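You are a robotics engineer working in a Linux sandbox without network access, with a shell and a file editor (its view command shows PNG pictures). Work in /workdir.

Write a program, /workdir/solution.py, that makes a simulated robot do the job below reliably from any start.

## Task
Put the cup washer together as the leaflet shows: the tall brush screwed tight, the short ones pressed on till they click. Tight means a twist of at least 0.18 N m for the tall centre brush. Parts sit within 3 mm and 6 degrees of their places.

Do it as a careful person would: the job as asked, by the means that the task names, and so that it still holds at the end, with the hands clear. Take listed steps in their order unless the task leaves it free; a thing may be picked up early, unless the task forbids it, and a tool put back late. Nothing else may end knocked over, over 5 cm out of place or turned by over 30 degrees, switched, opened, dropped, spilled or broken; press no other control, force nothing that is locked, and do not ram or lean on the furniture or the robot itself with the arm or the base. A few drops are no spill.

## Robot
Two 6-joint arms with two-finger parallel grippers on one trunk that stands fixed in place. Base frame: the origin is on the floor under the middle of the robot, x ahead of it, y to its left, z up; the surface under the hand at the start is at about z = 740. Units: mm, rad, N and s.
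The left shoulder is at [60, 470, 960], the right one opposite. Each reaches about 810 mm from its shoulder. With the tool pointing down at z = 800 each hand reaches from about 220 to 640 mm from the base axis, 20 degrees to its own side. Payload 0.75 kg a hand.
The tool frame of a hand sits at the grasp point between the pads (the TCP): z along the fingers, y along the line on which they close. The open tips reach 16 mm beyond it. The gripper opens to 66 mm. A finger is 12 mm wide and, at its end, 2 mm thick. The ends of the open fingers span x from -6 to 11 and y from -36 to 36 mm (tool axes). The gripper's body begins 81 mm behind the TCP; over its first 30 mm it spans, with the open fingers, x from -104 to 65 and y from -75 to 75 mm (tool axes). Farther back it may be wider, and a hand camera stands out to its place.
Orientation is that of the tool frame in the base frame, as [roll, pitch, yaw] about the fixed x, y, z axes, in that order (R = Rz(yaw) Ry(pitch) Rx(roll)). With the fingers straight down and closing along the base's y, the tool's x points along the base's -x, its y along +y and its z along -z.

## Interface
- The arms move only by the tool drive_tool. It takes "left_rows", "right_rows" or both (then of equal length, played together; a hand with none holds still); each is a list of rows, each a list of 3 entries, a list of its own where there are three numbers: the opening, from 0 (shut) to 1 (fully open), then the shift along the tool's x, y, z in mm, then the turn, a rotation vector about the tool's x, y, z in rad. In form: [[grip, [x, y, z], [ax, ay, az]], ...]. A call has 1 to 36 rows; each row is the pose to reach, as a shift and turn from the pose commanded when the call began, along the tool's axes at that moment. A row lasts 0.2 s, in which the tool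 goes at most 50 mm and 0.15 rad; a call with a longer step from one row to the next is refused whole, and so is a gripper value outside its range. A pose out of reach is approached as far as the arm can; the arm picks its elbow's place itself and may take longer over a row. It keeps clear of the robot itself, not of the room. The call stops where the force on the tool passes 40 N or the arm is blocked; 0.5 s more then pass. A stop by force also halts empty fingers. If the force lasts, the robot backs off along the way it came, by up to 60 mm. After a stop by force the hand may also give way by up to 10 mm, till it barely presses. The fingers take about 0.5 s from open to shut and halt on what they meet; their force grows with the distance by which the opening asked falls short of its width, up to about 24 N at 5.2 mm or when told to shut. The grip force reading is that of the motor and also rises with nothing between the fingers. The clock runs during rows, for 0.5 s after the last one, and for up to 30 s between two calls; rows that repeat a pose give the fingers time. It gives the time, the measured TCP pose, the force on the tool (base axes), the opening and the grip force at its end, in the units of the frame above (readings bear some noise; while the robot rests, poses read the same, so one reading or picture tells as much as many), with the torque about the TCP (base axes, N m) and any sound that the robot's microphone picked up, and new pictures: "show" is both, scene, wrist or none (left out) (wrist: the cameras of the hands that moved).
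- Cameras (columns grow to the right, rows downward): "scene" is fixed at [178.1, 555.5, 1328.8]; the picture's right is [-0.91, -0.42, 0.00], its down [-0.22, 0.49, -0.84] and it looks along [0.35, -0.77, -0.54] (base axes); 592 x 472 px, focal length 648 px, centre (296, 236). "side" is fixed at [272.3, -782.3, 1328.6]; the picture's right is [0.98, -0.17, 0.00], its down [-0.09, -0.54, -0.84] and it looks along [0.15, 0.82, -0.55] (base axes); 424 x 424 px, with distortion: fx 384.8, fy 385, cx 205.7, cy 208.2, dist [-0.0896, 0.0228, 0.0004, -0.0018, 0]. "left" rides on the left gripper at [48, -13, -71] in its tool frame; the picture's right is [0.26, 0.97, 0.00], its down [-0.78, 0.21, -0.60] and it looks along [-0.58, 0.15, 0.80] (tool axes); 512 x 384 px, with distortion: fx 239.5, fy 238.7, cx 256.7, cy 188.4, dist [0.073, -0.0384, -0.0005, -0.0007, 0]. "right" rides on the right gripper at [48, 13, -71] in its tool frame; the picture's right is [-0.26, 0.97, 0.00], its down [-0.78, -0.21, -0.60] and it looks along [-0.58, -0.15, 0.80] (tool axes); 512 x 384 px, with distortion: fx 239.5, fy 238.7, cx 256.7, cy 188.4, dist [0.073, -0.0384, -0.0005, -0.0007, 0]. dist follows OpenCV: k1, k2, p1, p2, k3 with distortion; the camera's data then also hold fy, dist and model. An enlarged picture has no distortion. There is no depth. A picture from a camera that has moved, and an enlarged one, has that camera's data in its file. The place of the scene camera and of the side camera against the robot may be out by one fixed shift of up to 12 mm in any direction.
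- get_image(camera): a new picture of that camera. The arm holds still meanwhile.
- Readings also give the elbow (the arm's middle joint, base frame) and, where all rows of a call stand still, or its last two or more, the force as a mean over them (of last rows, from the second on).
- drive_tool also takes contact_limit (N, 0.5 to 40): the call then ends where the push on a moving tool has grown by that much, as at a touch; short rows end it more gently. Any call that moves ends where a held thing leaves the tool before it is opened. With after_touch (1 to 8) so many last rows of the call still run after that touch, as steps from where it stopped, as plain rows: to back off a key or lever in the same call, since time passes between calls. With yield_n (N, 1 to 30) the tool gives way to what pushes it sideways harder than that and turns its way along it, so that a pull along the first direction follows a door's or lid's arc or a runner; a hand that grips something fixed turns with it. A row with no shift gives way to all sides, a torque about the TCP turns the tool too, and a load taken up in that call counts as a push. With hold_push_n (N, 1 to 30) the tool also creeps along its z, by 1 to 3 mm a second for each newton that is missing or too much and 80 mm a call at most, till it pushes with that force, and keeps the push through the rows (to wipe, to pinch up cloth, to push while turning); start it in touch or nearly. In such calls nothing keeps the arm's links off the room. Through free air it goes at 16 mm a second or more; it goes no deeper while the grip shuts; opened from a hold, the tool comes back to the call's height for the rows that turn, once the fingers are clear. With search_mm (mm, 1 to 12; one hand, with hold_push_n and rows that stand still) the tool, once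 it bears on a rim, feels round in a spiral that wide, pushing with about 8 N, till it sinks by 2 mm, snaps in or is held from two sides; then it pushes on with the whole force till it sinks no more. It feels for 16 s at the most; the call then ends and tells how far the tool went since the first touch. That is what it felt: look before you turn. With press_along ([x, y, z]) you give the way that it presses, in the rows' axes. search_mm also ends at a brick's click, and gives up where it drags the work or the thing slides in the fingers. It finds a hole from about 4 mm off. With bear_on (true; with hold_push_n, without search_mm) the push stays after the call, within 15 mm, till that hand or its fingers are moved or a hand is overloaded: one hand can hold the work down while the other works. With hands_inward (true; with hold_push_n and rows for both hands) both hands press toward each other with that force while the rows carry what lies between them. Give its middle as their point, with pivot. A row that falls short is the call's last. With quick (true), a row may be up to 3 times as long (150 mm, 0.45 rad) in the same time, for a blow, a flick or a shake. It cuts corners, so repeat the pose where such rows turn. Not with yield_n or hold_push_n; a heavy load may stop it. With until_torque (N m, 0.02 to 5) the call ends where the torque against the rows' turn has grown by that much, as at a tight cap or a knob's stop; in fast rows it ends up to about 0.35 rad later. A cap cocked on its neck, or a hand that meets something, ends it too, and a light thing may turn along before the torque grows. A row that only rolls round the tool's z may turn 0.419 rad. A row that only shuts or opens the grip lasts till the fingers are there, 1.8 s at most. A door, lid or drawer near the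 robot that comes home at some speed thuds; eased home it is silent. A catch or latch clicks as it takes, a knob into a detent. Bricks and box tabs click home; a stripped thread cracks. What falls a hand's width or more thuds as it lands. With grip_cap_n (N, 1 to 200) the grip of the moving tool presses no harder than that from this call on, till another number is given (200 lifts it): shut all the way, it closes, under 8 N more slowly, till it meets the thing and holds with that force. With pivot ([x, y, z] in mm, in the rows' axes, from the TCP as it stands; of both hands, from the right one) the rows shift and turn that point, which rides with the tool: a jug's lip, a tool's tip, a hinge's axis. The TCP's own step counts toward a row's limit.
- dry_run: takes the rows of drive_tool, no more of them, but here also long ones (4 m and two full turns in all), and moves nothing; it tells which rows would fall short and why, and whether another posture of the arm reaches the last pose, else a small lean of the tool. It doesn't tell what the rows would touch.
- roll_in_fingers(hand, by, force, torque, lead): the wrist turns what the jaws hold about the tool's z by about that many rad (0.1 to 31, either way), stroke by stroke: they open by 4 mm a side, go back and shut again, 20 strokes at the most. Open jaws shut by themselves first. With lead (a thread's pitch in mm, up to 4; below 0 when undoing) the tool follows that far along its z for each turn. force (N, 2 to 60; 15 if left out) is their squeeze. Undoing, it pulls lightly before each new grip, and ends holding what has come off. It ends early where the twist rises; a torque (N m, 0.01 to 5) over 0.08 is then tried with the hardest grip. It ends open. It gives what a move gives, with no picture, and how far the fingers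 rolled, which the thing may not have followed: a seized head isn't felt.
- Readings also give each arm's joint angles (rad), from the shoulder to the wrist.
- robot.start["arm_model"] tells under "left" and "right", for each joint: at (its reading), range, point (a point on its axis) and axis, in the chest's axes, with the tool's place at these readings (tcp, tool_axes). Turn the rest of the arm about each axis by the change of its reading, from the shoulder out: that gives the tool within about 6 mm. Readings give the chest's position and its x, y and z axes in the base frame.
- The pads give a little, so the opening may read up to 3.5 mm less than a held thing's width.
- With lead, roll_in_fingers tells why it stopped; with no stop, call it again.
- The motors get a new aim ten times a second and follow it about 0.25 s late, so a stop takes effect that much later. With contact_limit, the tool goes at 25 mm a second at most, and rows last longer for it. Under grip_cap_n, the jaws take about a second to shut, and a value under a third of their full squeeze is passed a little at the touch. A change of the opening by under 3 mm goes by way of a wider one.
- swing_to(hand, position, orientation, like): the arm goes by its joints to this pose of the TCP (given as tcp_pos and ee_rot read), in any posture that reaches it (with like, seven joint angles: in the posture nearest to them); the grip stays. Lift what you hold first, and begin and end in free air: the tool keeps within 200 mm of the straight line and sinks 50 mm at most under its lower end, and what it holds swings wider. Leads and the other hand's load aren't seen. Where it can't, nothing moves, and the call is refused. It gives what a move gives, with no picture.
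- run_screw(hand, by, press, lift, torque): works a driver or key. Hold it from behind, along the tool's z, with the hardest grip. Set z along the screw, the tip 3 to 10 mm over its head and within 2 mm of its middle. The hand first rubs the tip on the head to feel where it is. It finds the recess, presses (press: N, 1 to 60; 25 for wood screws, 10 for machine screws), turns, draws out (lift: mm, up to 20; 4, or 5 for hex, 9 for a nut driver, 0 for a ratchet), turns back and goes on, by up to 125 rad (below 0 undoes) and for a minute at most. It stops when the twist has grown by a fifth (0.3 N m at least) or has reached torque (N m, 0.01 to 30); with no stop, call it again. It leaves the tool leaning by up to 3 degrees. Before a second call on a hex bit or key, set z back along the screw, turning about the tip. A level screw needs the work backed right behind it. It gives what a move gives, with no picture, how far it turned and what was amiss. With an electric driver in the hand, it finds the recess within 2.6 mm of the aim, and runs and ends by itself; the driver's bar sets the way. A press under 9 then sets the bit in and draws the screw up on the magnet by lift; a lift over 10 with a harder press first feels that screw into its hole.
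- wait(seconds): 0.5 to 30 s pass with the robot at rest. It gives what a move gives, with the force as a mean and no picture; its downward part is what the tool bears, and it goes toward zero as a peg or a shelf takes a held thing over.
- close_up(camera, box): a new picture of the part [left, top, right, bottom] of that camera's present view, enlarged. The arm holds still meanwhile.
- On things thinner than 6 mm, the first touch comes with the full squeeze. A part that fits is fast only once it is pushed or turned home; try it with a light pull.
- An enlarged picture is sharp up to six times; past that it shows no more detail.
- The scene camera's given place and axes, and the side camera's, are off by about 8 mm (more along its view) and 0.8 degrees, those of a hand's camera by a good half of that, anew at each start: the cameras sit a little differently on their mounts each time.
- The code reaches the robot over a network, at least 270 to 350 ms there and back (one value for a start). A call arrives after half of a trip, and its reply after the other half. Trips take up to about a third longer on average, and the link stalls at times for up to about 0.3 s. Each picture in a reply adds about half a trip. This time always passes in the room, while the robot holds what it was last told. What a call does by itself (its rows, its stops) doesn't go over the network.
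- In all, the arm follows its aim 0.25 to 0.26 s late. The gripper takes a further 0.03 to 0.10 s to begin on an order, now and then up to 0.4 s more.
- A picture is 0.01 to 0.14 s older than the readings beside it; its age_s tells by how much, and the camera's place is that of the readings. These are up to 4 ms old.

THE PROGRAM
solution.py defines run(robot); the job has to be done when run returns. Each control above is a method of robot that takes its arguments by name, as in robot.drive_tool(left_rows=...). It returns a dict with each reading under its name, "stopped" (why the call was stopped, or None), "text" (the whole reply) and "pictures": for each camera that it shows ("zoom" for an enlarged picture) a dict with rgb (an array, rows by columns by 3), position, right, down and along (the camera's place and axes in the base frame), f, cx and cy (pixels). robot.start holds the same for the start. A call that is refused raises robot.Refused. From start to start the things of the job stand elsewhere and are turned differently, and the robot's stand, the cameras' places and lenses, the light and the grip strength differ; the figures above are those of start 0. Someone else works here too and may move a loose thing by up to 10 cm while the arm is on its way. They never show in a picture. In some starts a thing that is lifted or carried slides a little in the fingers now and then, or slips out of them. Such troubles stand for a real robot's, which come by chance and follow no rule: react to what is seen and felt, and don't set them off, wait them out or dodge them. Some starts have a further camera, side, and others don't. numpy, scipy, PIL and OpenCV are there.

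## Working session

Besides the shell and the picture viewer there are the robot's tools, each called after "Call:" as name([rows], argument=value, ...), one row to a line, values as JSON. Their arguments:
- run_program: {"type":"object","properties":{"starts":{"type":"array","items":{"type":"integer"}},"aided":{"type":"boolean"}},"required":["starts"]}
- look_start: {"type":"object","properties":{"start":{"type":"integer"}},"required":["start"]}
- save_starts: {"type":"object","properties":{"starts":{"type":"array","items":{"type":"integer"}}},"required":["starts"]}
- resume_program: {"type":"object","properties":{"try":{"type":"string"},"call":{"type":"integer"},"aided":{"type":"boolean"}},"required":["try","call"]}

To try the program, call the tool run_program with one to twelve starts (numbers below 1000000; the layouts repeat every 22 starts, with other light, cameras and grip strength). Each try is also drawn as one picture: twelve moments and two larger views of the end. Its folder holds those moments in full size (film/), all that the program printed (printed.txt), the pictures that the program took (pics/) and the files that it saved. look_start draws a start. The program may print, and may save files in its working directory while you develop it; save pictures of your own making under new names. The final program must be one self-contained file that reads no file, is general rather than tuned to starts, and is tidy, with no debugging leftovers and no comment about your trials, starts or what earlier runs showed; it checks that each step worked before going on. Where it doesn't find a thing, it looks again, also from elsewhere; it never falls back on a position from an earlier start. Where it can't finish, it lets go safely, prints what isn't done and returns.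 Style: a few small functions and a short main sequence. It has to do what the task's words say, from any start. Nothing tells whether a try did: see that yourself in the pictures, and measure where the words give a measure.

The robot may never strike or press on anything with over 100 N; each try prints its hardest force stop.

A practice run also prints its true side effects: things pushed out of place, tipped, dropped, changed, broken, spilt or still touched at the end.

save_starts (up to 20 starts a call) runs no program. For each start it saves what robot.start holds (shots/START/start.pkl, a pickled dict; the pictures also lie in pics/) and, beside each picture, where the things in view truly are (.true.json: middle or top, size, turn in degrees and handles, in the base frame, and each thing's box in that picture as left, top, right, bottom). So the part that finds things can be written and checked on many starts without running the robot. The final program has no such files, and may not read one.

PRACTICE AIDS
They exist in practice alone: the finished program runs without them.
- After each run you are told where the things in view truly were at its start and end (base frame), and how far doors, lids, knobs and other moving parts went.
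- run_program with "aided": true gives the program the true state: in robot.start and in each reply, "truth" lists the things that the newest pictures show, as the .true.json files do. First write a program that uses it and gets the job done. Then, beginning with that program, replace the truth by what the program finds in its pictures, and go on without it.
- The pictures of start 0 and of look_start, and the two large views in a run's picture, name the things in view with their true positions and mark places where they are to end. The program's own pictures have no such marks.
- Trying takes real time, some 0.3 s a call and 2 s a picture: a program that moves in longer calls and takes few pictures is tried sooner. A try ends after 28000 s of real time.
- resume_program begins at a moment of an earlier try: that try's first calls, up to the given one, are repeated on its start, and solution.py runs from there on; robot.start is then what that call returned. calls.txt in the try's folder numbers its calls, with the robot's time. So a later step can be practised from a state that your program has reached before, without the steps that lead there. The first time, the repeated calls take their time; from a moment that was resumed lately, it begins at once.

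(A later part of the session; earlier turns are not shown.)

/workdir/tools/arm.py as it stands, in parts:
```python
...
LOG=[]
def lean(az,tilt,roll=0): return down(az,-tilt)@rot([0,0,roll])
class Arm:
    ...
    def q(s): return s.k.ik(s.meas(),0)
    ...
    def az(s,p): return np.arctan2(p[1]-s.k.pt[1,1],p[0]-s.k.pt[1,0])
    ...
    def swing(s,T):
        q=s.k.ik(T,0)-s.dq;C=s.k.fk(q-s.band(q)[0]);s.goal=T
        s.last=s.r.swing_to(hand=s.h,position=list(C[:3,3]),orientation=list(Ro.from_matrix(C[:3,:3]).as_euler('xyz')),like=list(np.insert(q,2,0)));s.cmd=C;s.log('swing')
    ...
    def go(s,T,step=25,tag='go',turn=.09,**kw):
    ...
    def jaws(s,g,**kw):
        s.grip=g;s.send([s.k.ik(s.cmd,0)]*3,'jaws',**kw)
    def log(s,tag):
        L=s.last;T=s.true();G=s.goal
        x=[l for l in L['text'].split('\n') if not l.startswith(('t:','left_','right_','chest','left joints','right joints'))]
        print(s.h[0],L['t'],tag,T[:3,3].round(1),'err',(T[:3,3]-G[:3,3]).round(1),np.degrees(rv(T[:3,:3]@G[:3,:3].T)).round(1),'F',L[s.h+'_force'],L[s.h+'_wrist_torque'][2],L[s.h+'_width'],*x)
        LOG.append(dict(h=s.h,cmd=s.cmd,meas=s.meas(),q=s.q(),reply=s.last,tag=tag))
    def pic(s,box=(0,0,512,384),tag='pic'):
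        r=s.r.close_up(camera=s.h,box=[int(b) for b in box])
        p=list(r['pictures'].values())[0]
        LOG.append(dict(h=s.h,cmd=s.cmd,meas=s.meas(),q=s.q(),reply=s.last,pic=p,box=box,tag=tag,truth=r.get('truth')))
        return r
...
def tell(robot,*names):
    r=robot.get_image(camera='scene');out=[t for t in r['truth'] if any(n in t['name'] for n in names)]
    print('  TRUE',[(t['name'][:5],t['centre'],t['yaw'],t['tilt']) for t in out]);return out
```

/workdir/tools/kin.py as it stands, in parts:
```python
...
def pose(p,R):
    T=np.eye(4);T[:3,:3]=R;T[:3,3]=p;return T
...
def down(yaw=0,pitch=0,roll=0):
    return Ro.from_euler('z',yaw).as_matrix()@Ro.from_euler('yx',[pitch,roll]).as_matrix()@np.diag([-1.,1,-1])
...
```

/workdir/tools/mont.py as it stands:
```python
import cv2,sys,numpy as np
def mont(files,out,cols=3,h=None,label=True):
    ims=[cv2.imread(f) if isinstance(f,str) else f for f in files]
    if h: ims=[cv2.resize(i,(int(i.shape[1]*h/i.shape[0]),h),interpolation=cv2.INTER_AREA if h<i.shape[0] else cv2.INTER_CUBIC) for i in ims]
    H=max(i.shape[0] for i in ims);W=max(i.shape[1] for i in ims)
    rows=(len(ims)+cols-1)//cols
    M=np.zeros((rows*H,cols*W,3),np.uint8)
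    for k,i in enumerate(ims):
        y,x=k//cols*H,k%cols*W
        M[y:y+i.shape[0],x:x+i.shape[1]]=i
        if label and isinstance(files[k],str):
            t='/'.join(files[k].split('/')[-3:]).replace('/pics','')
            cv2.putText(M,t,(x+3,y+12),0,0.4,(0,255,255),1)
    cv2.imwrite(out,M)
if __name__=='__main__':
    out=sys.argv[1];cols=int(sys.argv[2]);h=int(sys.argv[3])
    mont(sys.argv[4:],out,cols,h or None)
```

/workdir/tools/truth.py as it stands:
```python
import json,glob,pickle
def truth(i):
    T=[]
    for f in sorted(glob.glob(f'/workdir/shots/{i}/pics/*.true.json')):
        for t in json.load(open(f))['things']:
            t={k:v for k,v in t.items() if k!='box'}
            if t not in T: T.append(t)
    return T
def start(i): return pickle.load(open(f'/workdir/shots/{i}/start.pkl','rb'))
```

```bash
cd /workdir && cut -c1-300 runs/012*/out.txt
```

```text
l 158.3 swing [376.3  34.1 979.6] err [1.3 0.1 2.6] [-0.3 -0.4 -0.1] F [9.5, -11.5, 5.9] -0.02 46.2
l 160.1 go [375.2  33.  937.2] err [ 0.2 -1.   0.2] [-0.1 -0.3  0.4] F [7.0, -11.4, 3.2] 0.04 46.2
l 162.8 go [375.1  33.7 907.1] err [ 0.1 -0.3  0.1] [ 0.1 -0.   0.4] F [2.8, -4.2, -0.8] 0.04 46.2
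l 164.2 jaws [374.6  33.9 907.3] err [-0.4 -0.1  0.3] [0.1 0.1 0.4] F [2.8, -3.8, 0.4] 0.03 26.2
l 167.3 go [374.9  33.8 907.1] err [-0.1 -0.2  2.8] [ 0.  -0.1  0.5] F [2.2, -4.2, 1.7] 0.04 26.2
   lag -5 l 170.3 go [374.8  33.1 906.8] err [-0.2 -0.9  2.7] [-0.2 -0.1  0.5] F [-5.6, 7.4, -0.6] 0.02 26.2
   lag -6 l 173.5 go [374.6  32.8 906.6] err [-0.4 -1.2  2.8] [-0.4  0.1  0.2] F [-6.5, 8.3, -0.3] 0.03 26.2
   lag -1 l 176.6 go [374.3  32.5 906.4] err [-0.7 -1.5  2.8] [-0.4  0.1  0.5] F [-0.2, 0.2, 0.5] 0.06 26.2
   lag -6 l 179.6 go [373.9  32.9 906.4] err [-1.1 -1.1  3. ] [-0.2  0.2  0.4] F [-5.3, 7.5, -0.2] 0.08 26.2
   lag -4 l 182.7 go [373.9  33.2 906.2] err [-1.1 -0.8  2.8] [-0.1  0.1  0.2] F [8.8, -11.6, 8.5] 0.0 26.2
   lag -2   TRUE [('cup w', [375.0, 34.0, 759.0], -91.0, 0), ('tall ', [375.0, 34.0, 836.0], 79.0, 0)]
[762.0, 909.0]
l 184.6 jaws [374.   33.1 906.2] err [-1.  -0.9  2.8] [-0.2 -0.1  0.2] F [2.4, -3.4, 1.1] 0.02 43.1
l 190.8 go [375.5  33.8 905.4] err [ 0.5 -0.2 -1.6] [   0.1   -0.3 -117.4] F [1.1, -1.9, 3.2] 0.0 43.1
l 196.7 go [374.8  34.9 904.7] err [-0.2  0.9 -2.3] [0.4 0.2 0. ] F [2.1, -2.3, -1.4] 0.01 43.1
l 198.3 jaws [374.8  34.9 904.9] err [-0.2  0.9 -2.1] [0.5 0.1 0. ] F [2.0, -3.3, -0.8] 0.02 26.2
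l 201.3 go [375.9  34.4 904.9] err [0.9 0.4 3. ] [-0.3 -0.4  0.4] F [11.4, -15.5, 8.8] 0.09 26.2
   lag -3 l 204.4 go [375.7  33.1 904.8] err [ 0.7 -0.9  2.9] [-0.2 -0.3  0.2] F [9.4, -13.4, 6.6] 0.02 26.2
   lag -2 l 207.4 go [375.2  32.4 904.6] err [ 0.2 -1.6  2.8] [-0.6 -0.1  0.5] F [4.2, -5.9, 2.5] 0.07 26.2
   lag -5 l 210.5 go [373.8  32.  904.3] err [-1.2 -2.   2.7] [-0.5 -0.   0.5] F [-1.5, 0.1, 0.4] 0.07 26.2
   lag -8 l 213.6 go [373.   32.1 904.3] err [-2.  -1.9  3. ] [-0.4  0.2  0.5] F [-2.3, 1.4, -0.3] 0.04 26.2
   lag -8 l 216.7 go [372.9  33.1 903.8] err [-2.1 -0.9  2.5] [-0.1  0.3  0.3] F [-0.1, -2.5, 1.6] 0.07 26.2
   lag -4   TRUE [('cup w', [375.0, 34.0, 759.0], -91.0, 0), ('tall ', [375.0, 34.0, 835.0], -162.0, 0)]
[762.0, 909.0]
l 218.6 jaws [374.5  31.9 903.8] err [-0.5 -2.1  2.5] [-0.5 -0.1  0.4] F [5.1, -7.0, 1.5] 0.06 43.4
l 224.4 go [375.3  32.8 908.5] err [ 0.3 -1.2  1.5] [   0.3   -0.8 -117.8] F [4.7, -7.0, -0.8] -0.02 43.4
l 230.4 go [375.4  34.3 904.4] err [ 0.4  0.3 -2.6] [ 0.5  0.  -0.1] F [3.4, -6.1, -1.1] -0.04 43.4
l 231.8 jaws [374.3  33.9 904.2] err [-0.7 -0.1 -2.8] [ 0.5  0.1 -0.1] F [-0.9, 1.5, -0.2] 0.03 26.1
l 234.9 go [374.5  33.8 904.2] err [-0.5 -0.2  3. ] [-0.3 -0.3  0.2] F [-4.7, 5.5, -0.4] 0.03 26.1
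   lag -2 l 237.9 go [374.7  33.3 904.1] err [-0.3 -0.7  2.9] [-0.1 -0.2  0.5] F [3.5, -4.8, 1.6] 0.02 26.1
   lag -6 l 241.0 go [374.4  33.1 904. ] err [-0.6 -0.9  2.9] [-0.2 -0.1  0.3] F [-6.6, 8.4, -0.1] 0.11 26.1
   lag -5 l 244.0 go [374.3  32.7 903.9] err [-0.7 -1.3  2.9] [-0.3  0.1  0.4] F [-4.0, 6.6, -0.4] 0.0 26.1
   lag -4 l 247.1 go [373.8  32.9 903.8] err [-1.2 -1.1  2.9] [-0.2  0.2  0.3] F [-7.2, 9.3, 0.5] 0.07 26.1
   lag -4 l 250.2 go [373.8  33.1 903.6] err [-1.2 -0.9  2.8] [-0.1  0.2  0.2] F [-5.3, 5.0, 0.0] 0.06 26.1
   lag -2   TRUE [('cup w', [375.0, 34.0, 759.0], -91.0, 0), ('tall ', [375.0, 34.0, 834.0], -41.0, 0)]
[761.0, 908.0]
l 252.2 jaws [375.1  31.9 903.5] err [ 0.1 -2.1  2.7] [-0.5 -0.1  0.1] F [6.9, -9.8, 2.6] 0.0 43.2
l 258.0 go [375.5  32.8 909.4] err [ 0.5 -1.2  2.4] [   0.3   -0.9 -117.8] F [2.0, -1.3, -4.3] -0.06 43.2
l 263.8 go [375.3  33.8 911.1] err [ 0.3 -0.2  4.1] [-0.2 -0.6  0.1] F [0.9, -0.6, 0.4] -0.04 43.2
l 265.8 jaws [374.4  33.7 910.9] err [-0.6 -0.3  3.9] [-0.1 -0.3  0. ] F [5.8, -8.0, 4.7] -0.02 25.9
l 268.8 go [374.6  33.5 910.7] err [-0.4 -0.5  2.8] [-0.2 -0.4  0.5] F [0.7, 0.1, -0.2] 0.04 25.9
   lag -8 l 271.8 go [374.6  33.3 910.6] err [-0.4 -0.7  2.9] [-0.3 -0.2  0.5] F [8.9, -12.2, 6.2] 0.08 25.9
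   lag -7 l 274.9 go [374.5  33.1 910.4] err [-0.5 -0.9  2.8] [-0.4 -0.2  0.5] F [0.9, -1.0, 0.5] 0.12 25.9
   lag -7 l 278.0 go [374.4  32.9 910.4] err [-0.6 -1.1  3. ] [-0.2 -0.   0.2] F [7.6, -12.3, 7.6] 0.03 25.9
   lag -4 l 281.0 go [374.1  32.9 910.3] err [-0.9 -1.1  2.9] [-0.2 -0.1  0.4] F [1.0, -0.3, 0.1] 0.05 25.9
   lag -6 l 284.0 go [375.   33.3 909.9] err [-0.  -0.7  2.6] [-0.3 -0.2  1.9] F [-4.7, 6.6, 0.6] 0.44 25.9
   lag -31   TRUE [('cup w', [375.0, 34.0, 759.0], -91.0, 0), ('tall ', [375.0, 34.0, 833.0], 91.0, 0)]
[760.0, 907.0]
```

```bash
cd /workdir
tail -4 runs/012_start12/calls.txt; cat > solution.py <<'E'
import sys
sys.path.insert(0,'/workdir/tools')
from arm import *
import truth
Z=np.array([0,0,1.])
def d(a): return np.array([np.cos(a),np.sin(a),0])
def run(robot):
    sys.stdout=open('out.txt','w',buffering=1)
    S=truth.start(12)
    L=Arm(robot,'left',[-.21,.83,-.3,0,.67,-1.65],S);R=Arm(robot,'right',[1.43,1.5,-1.65,-4.82,1.7,-2.17],S)
    for k in range(6):
        L.last=robot.drive_tool(left_rows=[[0,[0,0,0],[0,0,.05*j]] for j in (1,2,3)]);L.log('over');print(L.q()[5].round(3),L.last['left_finger_force']);tell(robot,'tall','foot')
    L.last=robot.drive_tool(left_rows=[[.7,[0,0,-20*k],[0,0,0]] for k in (0,0,0,1,2,3,4)]);L.grip=.7
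    F=tell(robot,'foot')[0];yaw=np.radians(F['yaw']);F=np.array([*F['centre'][:2],740])
    for x,k,off in ((386,2,0),(318,3,2)):
        p=np.array([x,160,748+110.]);O=lean(L.az(p),0)
        L.swing(pose(p+120*Z,O));L.jaws(.5);L.go(pose(p+30*Z,O));L.pic();L.go(pose(p+4*Z,O),step=6);L.jaws(0);L.pic();L.go(pose(p+45*Z,O),step=5);L.go(pose(p+90*Z,O));L.pic()
        pin=F+54*d(yaw+k*np.pi/2);p=pin+(37+114)*Z;O=down([0,0,np.pi/2,np.pi][k]-np.pi*(k==3)-np.pi*(k==2))
        L.go(pose(p+50*Z,O));L.go(pose(p+8*Z,O));t=min(tell(robot,'short'),key=lambda t:np.hypot(*(t['centre'][:2]-pin[:2])));R.pic()
        p[:2]+=pin[:2]-t['centre'][:2]+off*d(L.az(p))[:2];L.go(pose(p+4*Z,O));tell(robot,'short')
        for z in range(0,-40,-4):
            L.go(pose(p+z*Z,O),step=2);t=min(robot.get_image(camera='scene')['truth'],key=lambda t:np.hypot(*(t['centre'][:2]-pin[:2])));print(t)
            if 'click' in L.last['text']: break
        R.pic();L.jaws(.5);L.go(pose(p+80*Z,O));tell(robot,'short','foot')
    pickle.dump((robot.start,LOG),open('log.pkl','wb'))
E
```

```text
140 281.0 s drive_tool
141 284.0 s drive_tool
142 284.4 s get_image
143 284.9 s close_up
```

Call:
resume_program(try="012_start12", call=141, aided=true)

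```text
start 12: the program ran to its end; ended at 417 s after 94 calls; force stops 0; side effects: none; picture: runs/013_start12/film.png
truly, at the start (base frame, mm): cup washer foot middle [535.0, -15.0, 759.0], turned -90.0 degrees; splash pan middle [368.0, -139.0, 749.0], turned -81.0 degrees; tie ring middle [358.0, 35.0, 746.0], turned -45.0 degrees; tall centre brush middle [460.0, 160.0, 821.0], turned 90.0 degrees; short side brush middle [318.0, 160.0, 806.0], turned 90.0 degrees; short side brush middle [386.0, 160.0, 806.0], turned 90.0 degrees; short side brush middle [534.0, 160.0, 806.0], turned 90.0 degrees; short side brush middle [602.0, 160.0, 806.0], turned 90.0 degrees; noodle box middle [385.0, -300.0, 757.0], turned -2.0 degrees; brush rack middle [460.0, 160.0, 750.0], turned -90.0 degrees; mustard tub middle [535.0, -300.0, 760.0], turned -90.0 degrees; broth pack middle [365.0, -395.0, 772.0], turned -84.0 degrees; kimchi jar middle [500.0, -390.0, 770.0], turned -90.0 degrees; cup washer leaflet middle [741.0, -25.0, 873.0], turned -91.0 degrees
truly, at the end (base frame, mm): cup washer foot middle [375.0, 34.0, 759.0], turned -91.0 degrees; splash pan middle [376.0, 33.0, 765.0], turned -91.0 degrees; tie ring middle [528.0, -189.0, 746.0], turned -45.0 degrees; tall centre brush middle [375.0, 34.0, 833.0], turned 87.0 degrees; short side brush middle [321.0, 35.0, 818.0], turned 142.0 degrees; short side brush middle [376.0, 88.0, 818.0], turned 44.0 degrees; short side brush middle [534.0, 160.0, 806.0], turned 90.0 degrees; short side brush middle [602.0, 160.0, 806.0], turned 90.0 degrees; noodle box middle [385.0, -300.0, 757.0], turned -2.0 degrees; broth pack middle [365.0, -395.0, 772.0], turned -84.0 degrees; mustard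 tub middle [535.0, -300.0, 760.0], turned -90.0 degrees; brush rack middle [460.0, 160.0, 750.0], turned -90.0 degrees; kimchi jar middle [500.0, -390.0, 770.0], turned -90.0 degrees; brown carton left bottom flap middle [360.0, -540.0, 748.0], turned to 0.0 degrees (shut 90.0, open 0.0); brown carton left wall middle [450.0, -540.0, 748.0], turned to 2.0 degrees (shut 90.0, open 0.0); brown carton front bottom flap middle [356.0, -575.0, 742.0], turned to 0.0 degrees (shut 90.0, open 0.0)
truly, parts that move: brown carton left bottom flap turns from 90 (shut) to 0 (open) degrees: 0 at the start, 0 to 0 on the way, 0 at the end; brown carton left wall turns from 90 (shut) to 0 (open) degrees: 2 at the start, 2 to 2 on the way, 2 at the end; brown carton front bottom flap turns from 90 (shut) to 0 (open) degrees: 0 at the start, 0 to 0 on the way, 0 at the end
```

```bash
cd /workdir && cut -c1-250 runs/013*/out.txt
```

```text
l 285.6 over [375.   33.3 910. ] err [-0.   0.   0.1] [ 0.1 -0.1 -8.7] F [-5.2, 6.3, 0.3] 0.4 26.0
-2.19 30.8
  TRUE [('cup w', [375.0, 34.0, 759.0], -91.0, 0), ('tall ', [375.0, 34.0, 833.0], 89.0, 0)]
l 287.4 over [374.9  33.1 910.1] err [-0.1 -0.2  0.2] [  0.1  -0.1 -17.1] F [-3.8, 3.7, -0.2] 0.41 25.9
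-2.337 30.8
  TRUE [('cup w', [375.0, 34.0, 759.0], -91.0, 0), ('tall ', [375.0, 34.0, 833.0], 89.0, 0)]
l 289.4 over [375.   33.  910.1] err [-0.  -0.3  0.2] [  0.2  -0.1 -25.7] F [-2.4, 3.9, -0.1] 0.45 25.9
-2.487 31.5
  TRUE [('cup w', [375.0, 34.0, 759.0], -91.0, 0), ('tall ', [375.0, 34.0, 833.0], 88.0, 0)]
l 291.3 over [374.9  32.9 910.1] err [-0.1 -0.4  0.2] [  0.2  -0.2 -34.3] F [-4.0, 4.8, -0.7] 0.37 25.9
-2.636 31.1
  TRUE [('cup w', [375.0, 34.0, 759.0], -91.0, 0), ('tall ', [375.0, 34.0, 833.0], 88.0, 0)]
l 293.2 over [374.9  32.8 910.2] err [-0.1 -0.4  0.3] [  0.2  -0.3 -42.7] F [-4.7, 4.7, -0.1] 0.44 25.5
-2.783 30.8
  TRUE [('cup w', [375.0, 34.0, 759.0], -91.0, 0), ('tall ', [375.0, 34.0, 833.0], 88.0, 0)]
l 295.1 over [374.7  32.7 910.1] err [-0.3 -0.5  0.2] [  0.2  -0.4 -51.6] F [1.0, -0.3, 0.8] 0.35 26.0
-2.938 31.3
  TRUE [('cup w', [375.0, 34.0, 759.0], -91.0, 0), ('tall ', [375.0, 34.0, 833.0], 87.0, 0)]
  TRUE [('cup w', [375.0, 34.0, 759.0], -91.0, 0)]
l 301.8 swing [386.4 157.6 972.2] err [ 0.4 -2.4 -5.8] [ 0.6  0.6 -0.2] F [11.5, -13.0, 2.6] -0.04 45.7
l 303.2 jaws [386.7 158.5 972.7] err [ 0.7 -1.5 -5.3] [ 0.3  0.4 -0. ] F [9.3, -9.5, 0.6] -0.06 32.7
l 305.4 go [387.3 158.9 888.9] err [ 1.3 -1.1  0.9] [-0.3 -0.3  0.1] F [7.9, -7.9, 1.5] 0.03 32.7
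l 308.4 go [387.  159.1 862.5] err [ 1.  -0.9  0.5] [-0.1 -0.3 -0. ] F [5.0, -3.4, 0.7] 0.02 32.7
l 309.8 jaws [386.9 159.3 862.4] err [ 0.9 -0.7  0.4] [-0.1 -0.3 -0. ] F [5.3, -5.0, 0.9] 0.01 11.6
l 313.6 go [386.4 159.8 901.7] err [ 0.4 -0.2 -1.3] [-0.1 -0.2  0.1] F [2.4, -2.9, -1.4] 0.04 11.6
l 315.4 go [385.4 161.  946.9] err [-0.6  1.  -1.1] [-0.  -0.   0.2] F [-6.7, 8.0, -5.7] 0.01 11.6
l 319.3 go [375.6  89.8 939.2] err [-0.3  1.8 -1.8] [0.1 0.4 0.2] F [0.6, 0.4, -0.9] -0.04 11.6
l 321.3 go [377.2  87.2 898.8] err [ 1.2 -0.7 -0.2] [-0.2 -0.1  0.1] F [2.8, -4.6, 0.9] -0.04 11.6
  TRUE [('short', [318.0, 160.0, 806.0], 90.0, 0), ('short', [377.0, 90.0, 843.0], 44.0, 0), ('short', [534.0, 160.0, 806.0], 90.0, 0), ('short', [602.0, 160.0, 806.0], 90.0, 0)]
l 323.9 go [375.9  87.  894.8] err [ 1.1  1.  -0.2] [-0.1 -0.   0. ] F [1.2, 0.1, -1.0] 0.02 11.6
  TRUE [('short', [318.0, 160.0, 806.0], 90.0, 0), ('short', [376.0, 90.0, 838.0], 43.0, 0), ('short', [534.0, 160.0, 806.0], 90.0, 0), ('short', [602.0, 160.0, 806.0], 90.0, 0)]
l 326.3 go [376.   86.  891.3] err [1.1 0.  0.3] [-0.2 -0.2  0. ] F [6.0, -5.9, 1.1] -0.03 11.5
{'name': 'short side brush', 'centre': [377.0, 88.0, 835.0], 'size': [39.0, 38.0, 116.0], 'yaw': 43.0, 'tilt': 0, 'foot_top_z': [777.0, 893.0]}
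l 328.9 go [375.8  85.3 886. ] err [ 0.9 -0.6 -1. ] [-0.2 -0.1  0. ] F [8.1, -9.4, 0.6] 0.02 11.5
{'name': 'short side brush', 'centre': [376.0, 88.0, 830.0], 'size': [39.0, 38.0, 116.0], 'yaw': 43.0, 'tilt': 0, 'foot_top_z': [771.0, 888.0]}
l 331.2 go [375.3  86.3 882.7] err [ 0.4  0.3 -0.3] [-0.1 -0.1  0.1] F [-2.3, 3.0, -2.9] -0.02 11.5
{'name': 'short side brush', 'centre': [376.0, 89.0, 826.0], 'size': [39.0, 38.0, 116.0], 'yaw': 43.0, 'tilt': 0, 'foot_top_z': [768.0, 885.0]}
l 333.6 go [375.3  85.7 879.2] err [ 0.5 -0.3  0.2] [-0.1 -0.1 -0.1] F [1.6, -1.2, -2.4] -0.01 11.5
{'name': 'short side brush', 'centre': [376.0, 88.0, 822.0], 'size': [39.0, 38.0, 116.0], 'yaw': 43.0, 'tilt': 0, 'foot_top_z': [764.0, 881.0]}
l 336.3 go [375.3  85.2 875.8] err [ 0.4 -0.8  0.8] [-0.2 -0.2 -0.1] F [-1.1, 1.4, -0.5] 0.02 11.5
{'name': 'short side brush', 'centre': [376.0, 88.0, 819.0], 'size': [39.0, 38.0, 116.0], 'yaw': 43.0, 'tilt': 0, 'foot_top_z': [761.0, 878.0]}
l 339.0 go [375.4  85.7 874.6] err [ 0.5 -0.2  3.6] [-0.2 -0.2  0.2] F [0.9, -1.0, 3.1] -0.04 11.5 heard: snap
{'name': 'short side brush', 'centre': [376.0, 88.0, 818.0], 'size': [39.0, 38.0, 116.0], 'yaw': 44.0, 'tilt': 0, 'foot_top_z': [760.0, 876.0]}
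l 341.7 go [375.5  85.6 874.5] err [ 0.6 -0.3  7.5] [-0.5 -0.4  0.2] F [-2.8, 2.9, 5.0] -0.02 11.6
{'name': 'short side brush', 'centre': [376.0, 88.0, 818.0], 'size': [39.0, 38.0, 116.0], 'yaw': 44.0, 'tilt': 0, 'foot_top_z': [760.0, 876.0]}
l 344.9 go [375.6  85.4 874.4] err [ 0.7 -0.5 11.4] [-0.6 -0.5  0.2] F [0.4, 0.0, 13.8] -0.02 11.6
{'name': 'short side brush', 'centre': [376.0, 88.0, 818.0], 'size': [39.0, 38.0, 116.0], 'yaw': 44.0, 'tilt': 0, 'foot_top_z': [760.0, 876.0]}
l 348.7 go [375.8  85.  873.9] err [ 0.9 -0.9 14.9] [-0.8 -0.6  0.1] F [-4.0, 5.1, 13.3] -0.01 11.6
{'name': 'short side brush', 'centre': [376.0, 88.0, 818.0], 'size': [39.0, 38.0, 116.0], 'yaw': 43.0, 'tilt': 0, 'foot_top_z': [760.0, 876.0]}
l 352.7 go [375.7  84.3 872.3] err [ 0.8 -1.7 17.3] [-1.1 -0.8  0.1] F [-2.3, 1.4, 19.0] -0.02 11.6
{'name': 'short side brush', 'centre': [377.0, 88.0, 818.0], 'size': [39.0, 38.0, 116.0], 'yaw': 43.0, 'tilt': 0, 'foot_top_z': [760.0, 876.0]}
l 356.4 jaws [376.2  83.3 866.5] err [ 1.3 -2.7 11.5] [-1.2 -0.7  0.1] F [-0.6, -1.1, 4.7] -0.01 32.7
l 358.9 go [375.7  86.3 971. ] err [0.8 0.3 0. ] [ 0.1 -0.   0.1] F [-2.3, 3.9, -2.6] -0.04 32.7
  TRUE [('cup w', [375.0, 34.0, 759.0], -92.0, 0), ('short', [318.0, 160.0, 806.0], 90.0, 0), ('short', [376.0, 88.0, 818.0], 43.0, 0), ('short', [534.0, 160.0, 806.0], 90.0, 0), ('short', [602.0, 160.0, 806.0], 90.0, 0)]
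l 361.0 swing [318.8 157.  973.9] err [ 0.8 -3.  -4.1] [ 0.3  0.2 -0.5] F [8.6, -10.5, 3.0] 0.02 32.7
l 362.4 jaws [319.4 158.  973.8] err [ 1.4 -2.  -4.2] [ 0.3  0.2 -0.3] F [5.2, -8.2, -0.9] -0.05 32.7
l 364.7 go [319.4 159.4 888.1] err [ 1.4 -0.6  0.1] [-0.1 -0.2  0. ] F [1.7, -0.9, -0.8] 0.01 32.7
l 367.7 go [318.3 159.1 863.2] err [ 0.3 -0.9  1.2] [-0.2 -0.1  0. ] F [-0.9, 0.3, -2.0] 0.06 32.7
l 369.1 jaws [318.1 159.5 863.4] err [ 0.1 -0.5  1.4] [-0.1 -0.2  0. ] F [-3.4, 2.5, 0.6] 0.01 11.6
l 372.6 go [317.7 161.3 902.9] err [-0.3  1.3 -0.1] [-0.1  0.   0. ] F [-0.9, 1.5, -1.4] 0.0 11.6
l 374.4 go [318.  161.5 946.8] err [-0.   1.5 -1.2] [-0. -0.  0.] F [-1.6, 1.5, -1.8] -0.02 11.6
l 378.5 go [321.   36.2 939. ] err [ 0.   1.3 -2. ] [ 0.1 -0.   0.2] F [1.4, -1.6, -0.9] 0.0 11.6
l 380.4 go [321.9  33.8 899.7] err [ 0.8 -1.1  0.7] [-0.1 -0.3  0.2] F [6.8, -11.4, 1.9] 0.05 11.6
  TRUE [('short', [322.0, 35.0, 843.0], 141.0, 0), ('short', [376.0, 88.0, 818.0], 43.0, 0), ('short', [534.0, 160.0, 806.0], 90.0, 0), ('short', [602.0, 160.0, 806.0], 90.0, 0)]
l 383.2 go [320.9  33.7 893.6] err [-0.1  0.5 -1.4] [ 0.2 -0.2  0.1] F [2.9, -4.3, -0.7] 0.0 11.6
  TRUE [('short', [322.0, 35.0, 836.0], 141.0, 0), ('short', [376.0, 88.0, 818.0], 43.0, 0), ('short', [534.0, 160.0, 806.0], 90.0, 0), ('short', [602.0, 160.0, 806.0], 90.0, 0)]
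l 385.6 go [321.   33.3 889.9] err [-0.   0.2 -1.1] [ 0.  -0.1  0.1] F [-1.6, 0.8, -1.9] 0.03 11.6
{'name': 'short side brush', 'centre': [322.0, 35.0, 833.0], 'size': [39.0, 38.0, 116.0], 'yaw': 141.0, 'tilt': 0, 'foot_top_z': [775.0, 891.0]}
l 388.0 go [321.6  32.1 888.9] err [ 0.6 -1.   1.9] [-0.1 -0.2  0.1] F [3.2, -4.8, 1.9] 0.01 11.6
{'name': 'short side brush', 'centre': [322.0, 34.0, 832.0], 'size': [39.0, 38.0, 116.0], 'yaw': 141.0, 'tilt': 1, 'foot_top_z': [774.0, 890.0]}
l 390.5 go [322.6  32.7 882.9] err [ 1.5 -0.5 -0.1] [-0.  -0.3  0.2] F [4.8, -8.5, 1.3] 0.01 11.6
{'name': 'short side brush', 'centre': [322.0, 35.0, 826.0], 'size': [39.0, 38.0, 116.0], 'yaw': 141.0, 'tilt': 2, 'foot_top_z': [767.0, 885.0]}
l 393.0 go [322.   33.4 878.7] err [ 1.   0.3 -0.3] [-0.1 -0.3  0.2] F [-4.6, 7.7, -3.8] -0.03 11.6
{'name': 'short side brush', 'centre': [322.0, 35.0, 822.0], 'size': [39.0, 38.0, 116.0], 'yaw': 141.0, 'tilt': 1, 'foot_top_z': [764.0, 881.0]}
l 395.3 go [321.5  33.8 875.2] err [0.5 0.6 0.2] [-0.  -0.2  0.2] F [-0.8, 1.6, -2.7] 0.02 11.6 heard: snap
{'name': 'short side brush', 'centre': [322.0, 35.0, 818.0], 'size': [39.0, 38.0, 116.0], 'yaw': 142.0, 'tilt': 1, 'foot_top_z': [760.0, 877.0]}
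l 397.9 go [321.2  33.6 875.1] err [0.2 0.4 4.1] [-0.1 -0.2  0.1] F [5.1, -8.5, 7.8] -0.01 11.6
{'name': 'short side brush', 'centre': [322.0, 35.0, 818.0], 'size': [39.0, 38.0, 116.0], 'yaw': 142.0, 'tilt': 1, 'foot_top_z': [760.0, 877.0]}
l 400.9 go [321.2  33.5 875. ] err [0.2 0.3 8. ] [-0.2 -0.3  0.1] F [0.2, -1.0, 9.7] 0.0 11.6
{'name': 'short side brush', 'centre': [322.0, 35.0, 818.0], 'size': [39.0, 38.0, 116.0], 'yaw': 142.0, 'tilt': 1, 'foot_top_z': [760.0, 877.0]}
l 404.0 go [321.2  33.5 874.9] err [ 0.2  0.3 11.9] [-0.4 -0.4  0.1] F [-2.8, 3.4, 12.0] -0.01 11.6
{'name': 'short side brush', 'centre': [322.0, 35.0, 818.0], 'size': [39.0, 38.0, 116.0], 'yaw': 142.0, 'tilt': 1, 'foot_top_z': [760.0, 877.0]}
l 407.6 go [321.4  33.1 874.3] err [ 0.4 -0.1 15.3] [-0.6 -0.6  0.1] F [-5.3, 9.3, 13.4] 0.05 11.7
{'name': 'short side brush', 'centre': [322.0, 35.0, 818.0], 'size': [39.0, 38.0, 116.0], 'yaw': 142.0, 'tilt': 1, 'foot_top_z': [760.0, 877.0]}
l 411.6 go [321.5  33.  874. ] err [ 0.5 -0.2 19. ] [-0.9 -0.7  0.1] F [-10.5, 16.5, 12.9] -0.03 11.7
{'name': 'short side brush', 'centre': [322.0, 35.0, 818.0], 'size': [39.0, 38.0, 116.0], 'yaw': 142.0, 'tilt': 1, 'foot_top_z': [760.0, 877.0]}
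l 413.9 jaws [322.2  32.4 864.2] err [ 1.1 -0.8  9.2] [-0.5 -0.5  0.1] F [-3.5, 6.8, 0.6] 0.01 32.8
l 416.3 go [321.8  33.5 970.6] err [ 0.8  0.4 -0.4] [-0.  -0.2  0.1] F [-2.2, 3.5, -4.4] -0.02 32.8
  TRUE [('cup w', [375.0, 34.0, 759.0], -91.0, 0), ('short', [321.0, 35.0, 818.0], 142.0, 0), ('short', [376.0, 88.0, 818.0], 44.0, 0), ('short', [534.0, 160.0, 806.0], 90.0, 0), ('short', [602.0, 160.0, 806.0], 90.0, 0)]
```

```bash
cd /workdir
ls runs/013_start12/pics | grep zoom | tr '\n' ' '; ls runs/013_start12 runs/013_start12/film; python tools/mont.py tmp/a.png 3 380 $(ls runs/013_start12/pics/*zoom.png | head -6)
```

```text
195_zoom.json 195_zoom.png 198_zoom.json 198_zoom.png 202_zoom.json 202_zoom.png 206_zoom.json 206_zoom.png 229_zoom.json 229_zoom.png 236_zoom.json 236_zoom.png 239_zoom.json 239_zoom.png 242_zoom.json 242_zoom.png 247_zoom.json 247_zoom.png 270_zoom.json 270_zoom.png runs/013_start12:
calls.txt
film
film.png
log.pkl
out.txt
pics
printed.txt
solution.py

runs/013_start12/film:
00_150s.png
01_191s.png
02_244s.png
03_290s.png
04_298s.png
05_327s.png
06_337s.png
07_349s.png
08_381s.png
09_393s.png
10_404s.png
11_417s.png
```

View /workdir/tmp/a.png

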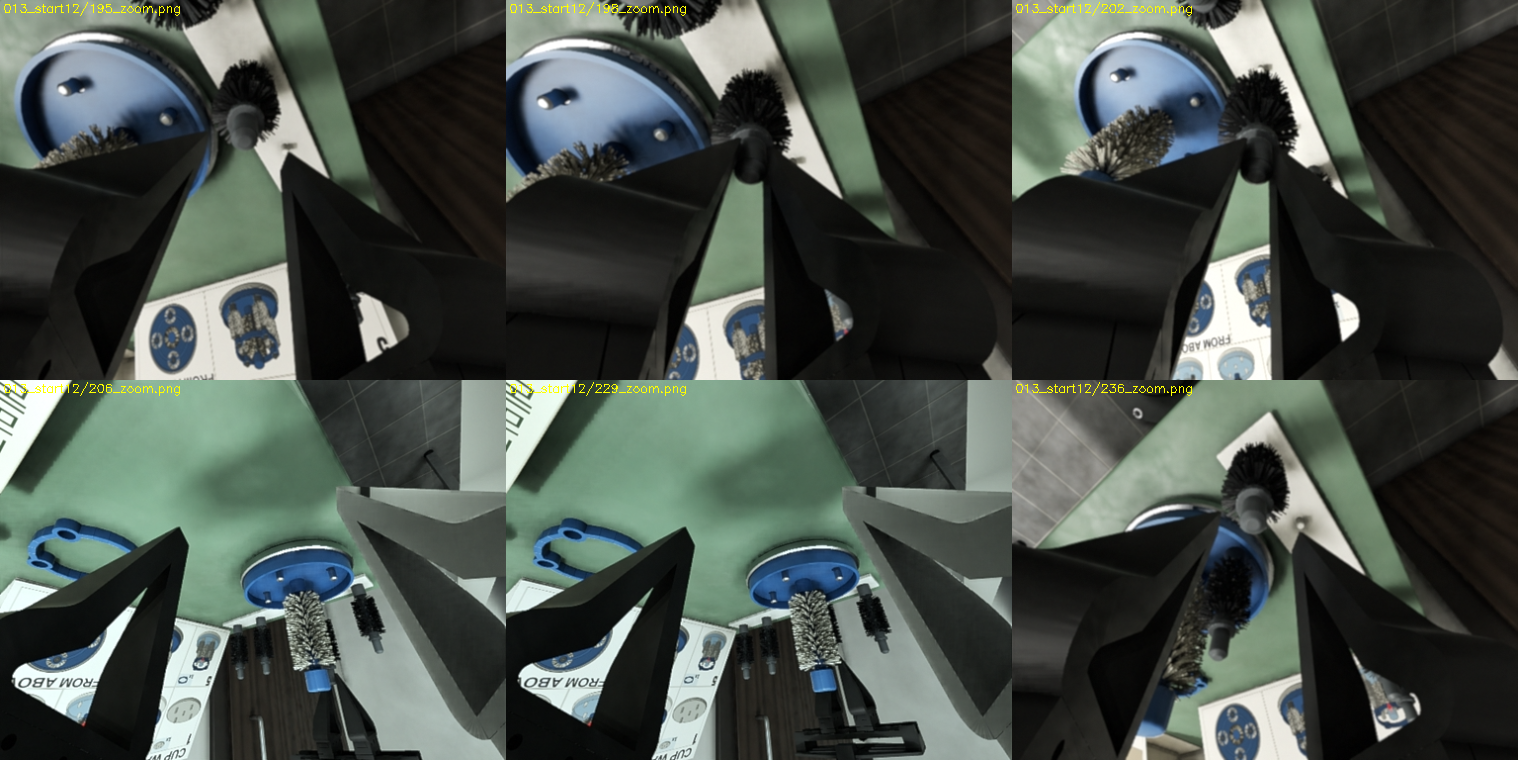

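View /workdir/runs/013_start12/film.png

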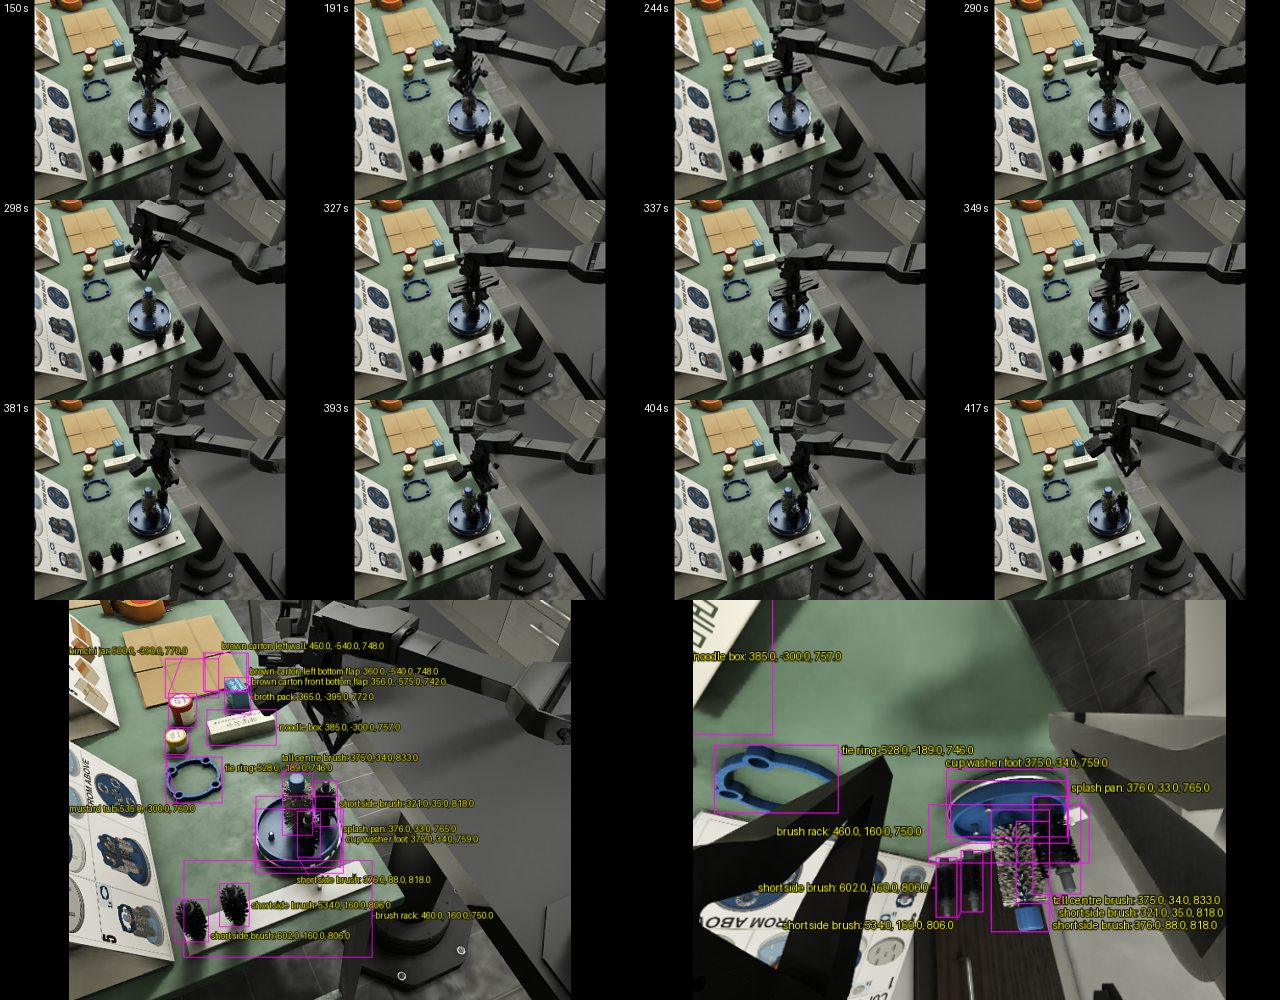

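```bash
cd /workdir && python - <<'E'
import sys;sys.path.insert(0,'tools')
from truth import *;import numpy as np
s=start(0);m=s['arm_model']['right']
print(m['range']);print(m['point']);print(m['tcp'])
for i in range(20):
    s=start(i);T=truth(i)
    g=lambda n:[t for t in T if n in t['name']]
    print(i,s['chest position'],s['arm_model']['left']['point'][1],[t['centre'] for t in g('washer leaflet')],'foot',g('foot')[0]['centre'][:2],'pan',[t['centre'][:2] for t in g('pan')],'ring',[t['centre'][:2] for t in g('ring')],'rack',g('rack')[0]['centre'][:2],'L',np.round(s['left_tcp_pos']),'R',np.round(s['right_tcp_pos']))
print([t for i in (7,11) for t in truth(i) if t.get('tilt') and 'brush' in t['name']]);print(g('washer leaflet'))
E
```

```text
[[-3.05433, 3.05433], [-1.81514, 1.22173], [0.0, 0.0], [0.03491, 3.10669], [-3.05433, 3.05433], [-1.8326, 2.19911], [-3.05433, 3.05433]]
[[60.0, -470.0, -48.1], [60.0, -470.0, 0.0], [60.0, -470.0, 0.0], [114.2, -377.3, 286.4], [214.6, -205.4, 304.9], [264.8, -119.4, 314.1], [264.0, -120.4, 209.4]]
[263.3, -121.3, 114.4]
0 [0.0, 0.0, 959.9] [60.0, 470.0, 0.0] [] foot [535.0, -115.0] pan [[382.0, -254.0]] ring [[358.0, -65.0]] rack [460.0, 60.0] L [ 327.  136. 1041.] R [ 263. -121. 1074.]
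1 [0.1, -0.1, 960.0] [60.0, 470.0, 0.0] [] foot [535.0, 35.0] pan [[380.0, -84.0]] ring [[358.0, 85.0]] rack [449.0, 235.0] L [ 352.  228. 1075.] R [ 288.  -32. 1069.]
2 [0.1, 0.1, 960.1] [60.0, 470.0, 0.0] [] foot [485.0, -15.0] pan [[337.0, -162.0]] ring [[308.0, 35.0]] rack [410.0, 160.0] L [ 354.  272. 1069.] R [ 287.  -43. 1073.]
3 [-0.0, 0.1, 960.3] [60.0, 470.0, 0.0] [] foot [535.0, -115.0] pan [[363.0, -245.0]] ring [[358.0, -65.0]] rack [460.0, 60.0] L [422. 764. 982.] R [ 315. -162. 1084.]
4 [-0.1, 0.1, 960.1] [60.0, 470.0, 0.0] [[745.0, -21.0, 873.0]] foot [535.0, -15.0] pan [[402.0, -168.0]] ring [[358.0, 35.0]] rack [460.0, 160.0] L [365. 204. 994.] R [348. -64. 990.]
5 [-0.1, -0.0, 960.0] [60.0, 470.0, 0.0] [[745.0, 15.0, 873.0]] foot [535.0, 35.0] pan [[363.0, -96.0]] ring [[358.0, 85.0]] rack [460.0, 210.0] L [352. 226. 985.] R [350. -53. 998.]
6 [-0.1, 0.0, 960.0] [60.0, 470.0, 0.0] [] foot [540.0, -74.0] pan [[401.0, -213.0]] ring [[358.0, -15.0]] rack [460.0, 110.0] L [ 269.  108. 1061.] R [ 320. -152. 1066.]
7 [0.1, -0.2, 959.9] [60.0, 470.0, 0.0] [] foot [485.0, -65.0] pan [[326.0, -200.0]] ring [[308.0, -15.0]] rack [410.0, 110.0] L [ 318.  156. 1067.] R [ 273.  -96. 1063.]
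8 [-0.1, -0.0, 960.0] [60.0, 470.0, 0.0] [] foot [541.0, -41.0] pan [[366.0, -202.0]] ring [[358.0, -15.0]] rack [460.0, 110.0] L [ 378.  178. 1007.] R [ 329. -130. 1023.]
9 [-0.0, 0.1, 960.0] [60.0, 470.0, 0.0] [] foot [526.0, -33.0] pan [[375.0, -140.0]] ring [[348.0, 40.0]] rack [460.0, 160.0] L [398. 215. 975.] R [ 284.  -60. 1065.]
10 [-0.0, -0.1, 960.0] [60.0, 470.0, 0.0] [] foot [535.0, -115.0] pan [[330.0, -273.0]] ring [[358.0, -65.0]] rack [460.0, 60.0] L [ 337.  110. 1030.] R [ 329. -131. 1020.]
11 [0.1, 0.0, 959.6] [60.0, 470.0, 0.0] [] foot [535.0, -115.0] pan [[383.0, -250.0]] ring [[358.0, -65.0]] rack [460.0, 60.0] L [ 273.   98. 1074.] R [ 300. -188. 1083.]
12 [-0.1, 0.0, 960.0] [60.0, 470.0, 0.0] [[741.0, -25.0, 873.0]] foot [535.0, -15.0] pan [[368.0, -139.0]] ring [[358.0, 35.0]] rack [460.0, 160.0] L [ 343.  239. 1071.] R [ 342.  -90. 1031.]
13 [-0.2, -0.0, 959.9] [60.0, 470.0, 0.0] [[690.0, -113.0, 873.0]] foot [472.0, -93.0] pan [[325.0, -190.0]] ring [[273.0, 14.0]] rack [398.0, 127.0] L [ 272.  100. 1060.] R [ 376. -184. 1004.]
14 [-0.1, -0.1, 959.9] [60.0, 470.0, 0.0] [[745.0, 15.0, 873.0]] foot [540.0, 49.0] pan [[381.0, -98.0]] ring [[358.0, 85.0]] rack [460.0, 210.0] L [ 339.  246. 1054.] R [ 353.  -34. 1010.]
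15 [-0.0, -0.1, 959.9] [60.0, 470.0, 0.0] [] foot [545.0, -80.0] pan [[374.0, -201.0]] ring [[358.0, -15.0]] rack [460.0, 110.0] L [ 312.  167. 1065.] R [ 280.  -78. 1073.]
16 [-0.1, 0.3, 960.1] [60.0, 470.0, 0.0] [] foot [547.0, 26.0] pan [[446.0, -162.0]] ring [[358.0, 35.0]] rack [460.0, 160.0] L [ 376.  256. 1030.] R [ 278.  -81. 1077.]
17 [0.1, -0.1, 960.2] [60.0, 470.0, 0.0] [[745.0, 15.0, 873.0]] foot [535.0, 35.0] pan [[384.0, -90.0]] ring [[358.0, 85.0]] rack [460.0, 210.0] L [ 340.  245. 1074.] R [352. -30. 990.]
18 [-0.3, -0.2, 960.1] [60.0, 470.0, 0.0] [] foot [585.0, 35.0] pan [[425.0, -90.0]] ring [[408.0, 85.0]] rack [510.0, 210.0] L [464. 324. 983.] R [349. -59. 992.]
19 [0.1, -0.0, 959.9] [60.0, 470.0, 0.0] [] foot [535.0, -15.0] pan [[383.0, -149.0]] ring [[358.0, 35.0]] rack [460.0, 160.0] L [351. 227. 997.] R [ 273.  -99. 1072.]
[{'name': 'short side brush', 'centre': [573.0, 26.0, 760.0], 'size': [39.0, 38.0, 116.0], 'yaw': -165.0, 'tilt': 90, 'foot_top_z': [737.0, 782.0]}, {'name': 'short side brush', 'centre': [544.0, -21.0, 772.0], 'size': [39.0, 38.0, 116.0], 'yaw': 36.0, 'tilt': 69, 'foot_top_z': [727.0, 818.0]}]
[]
```

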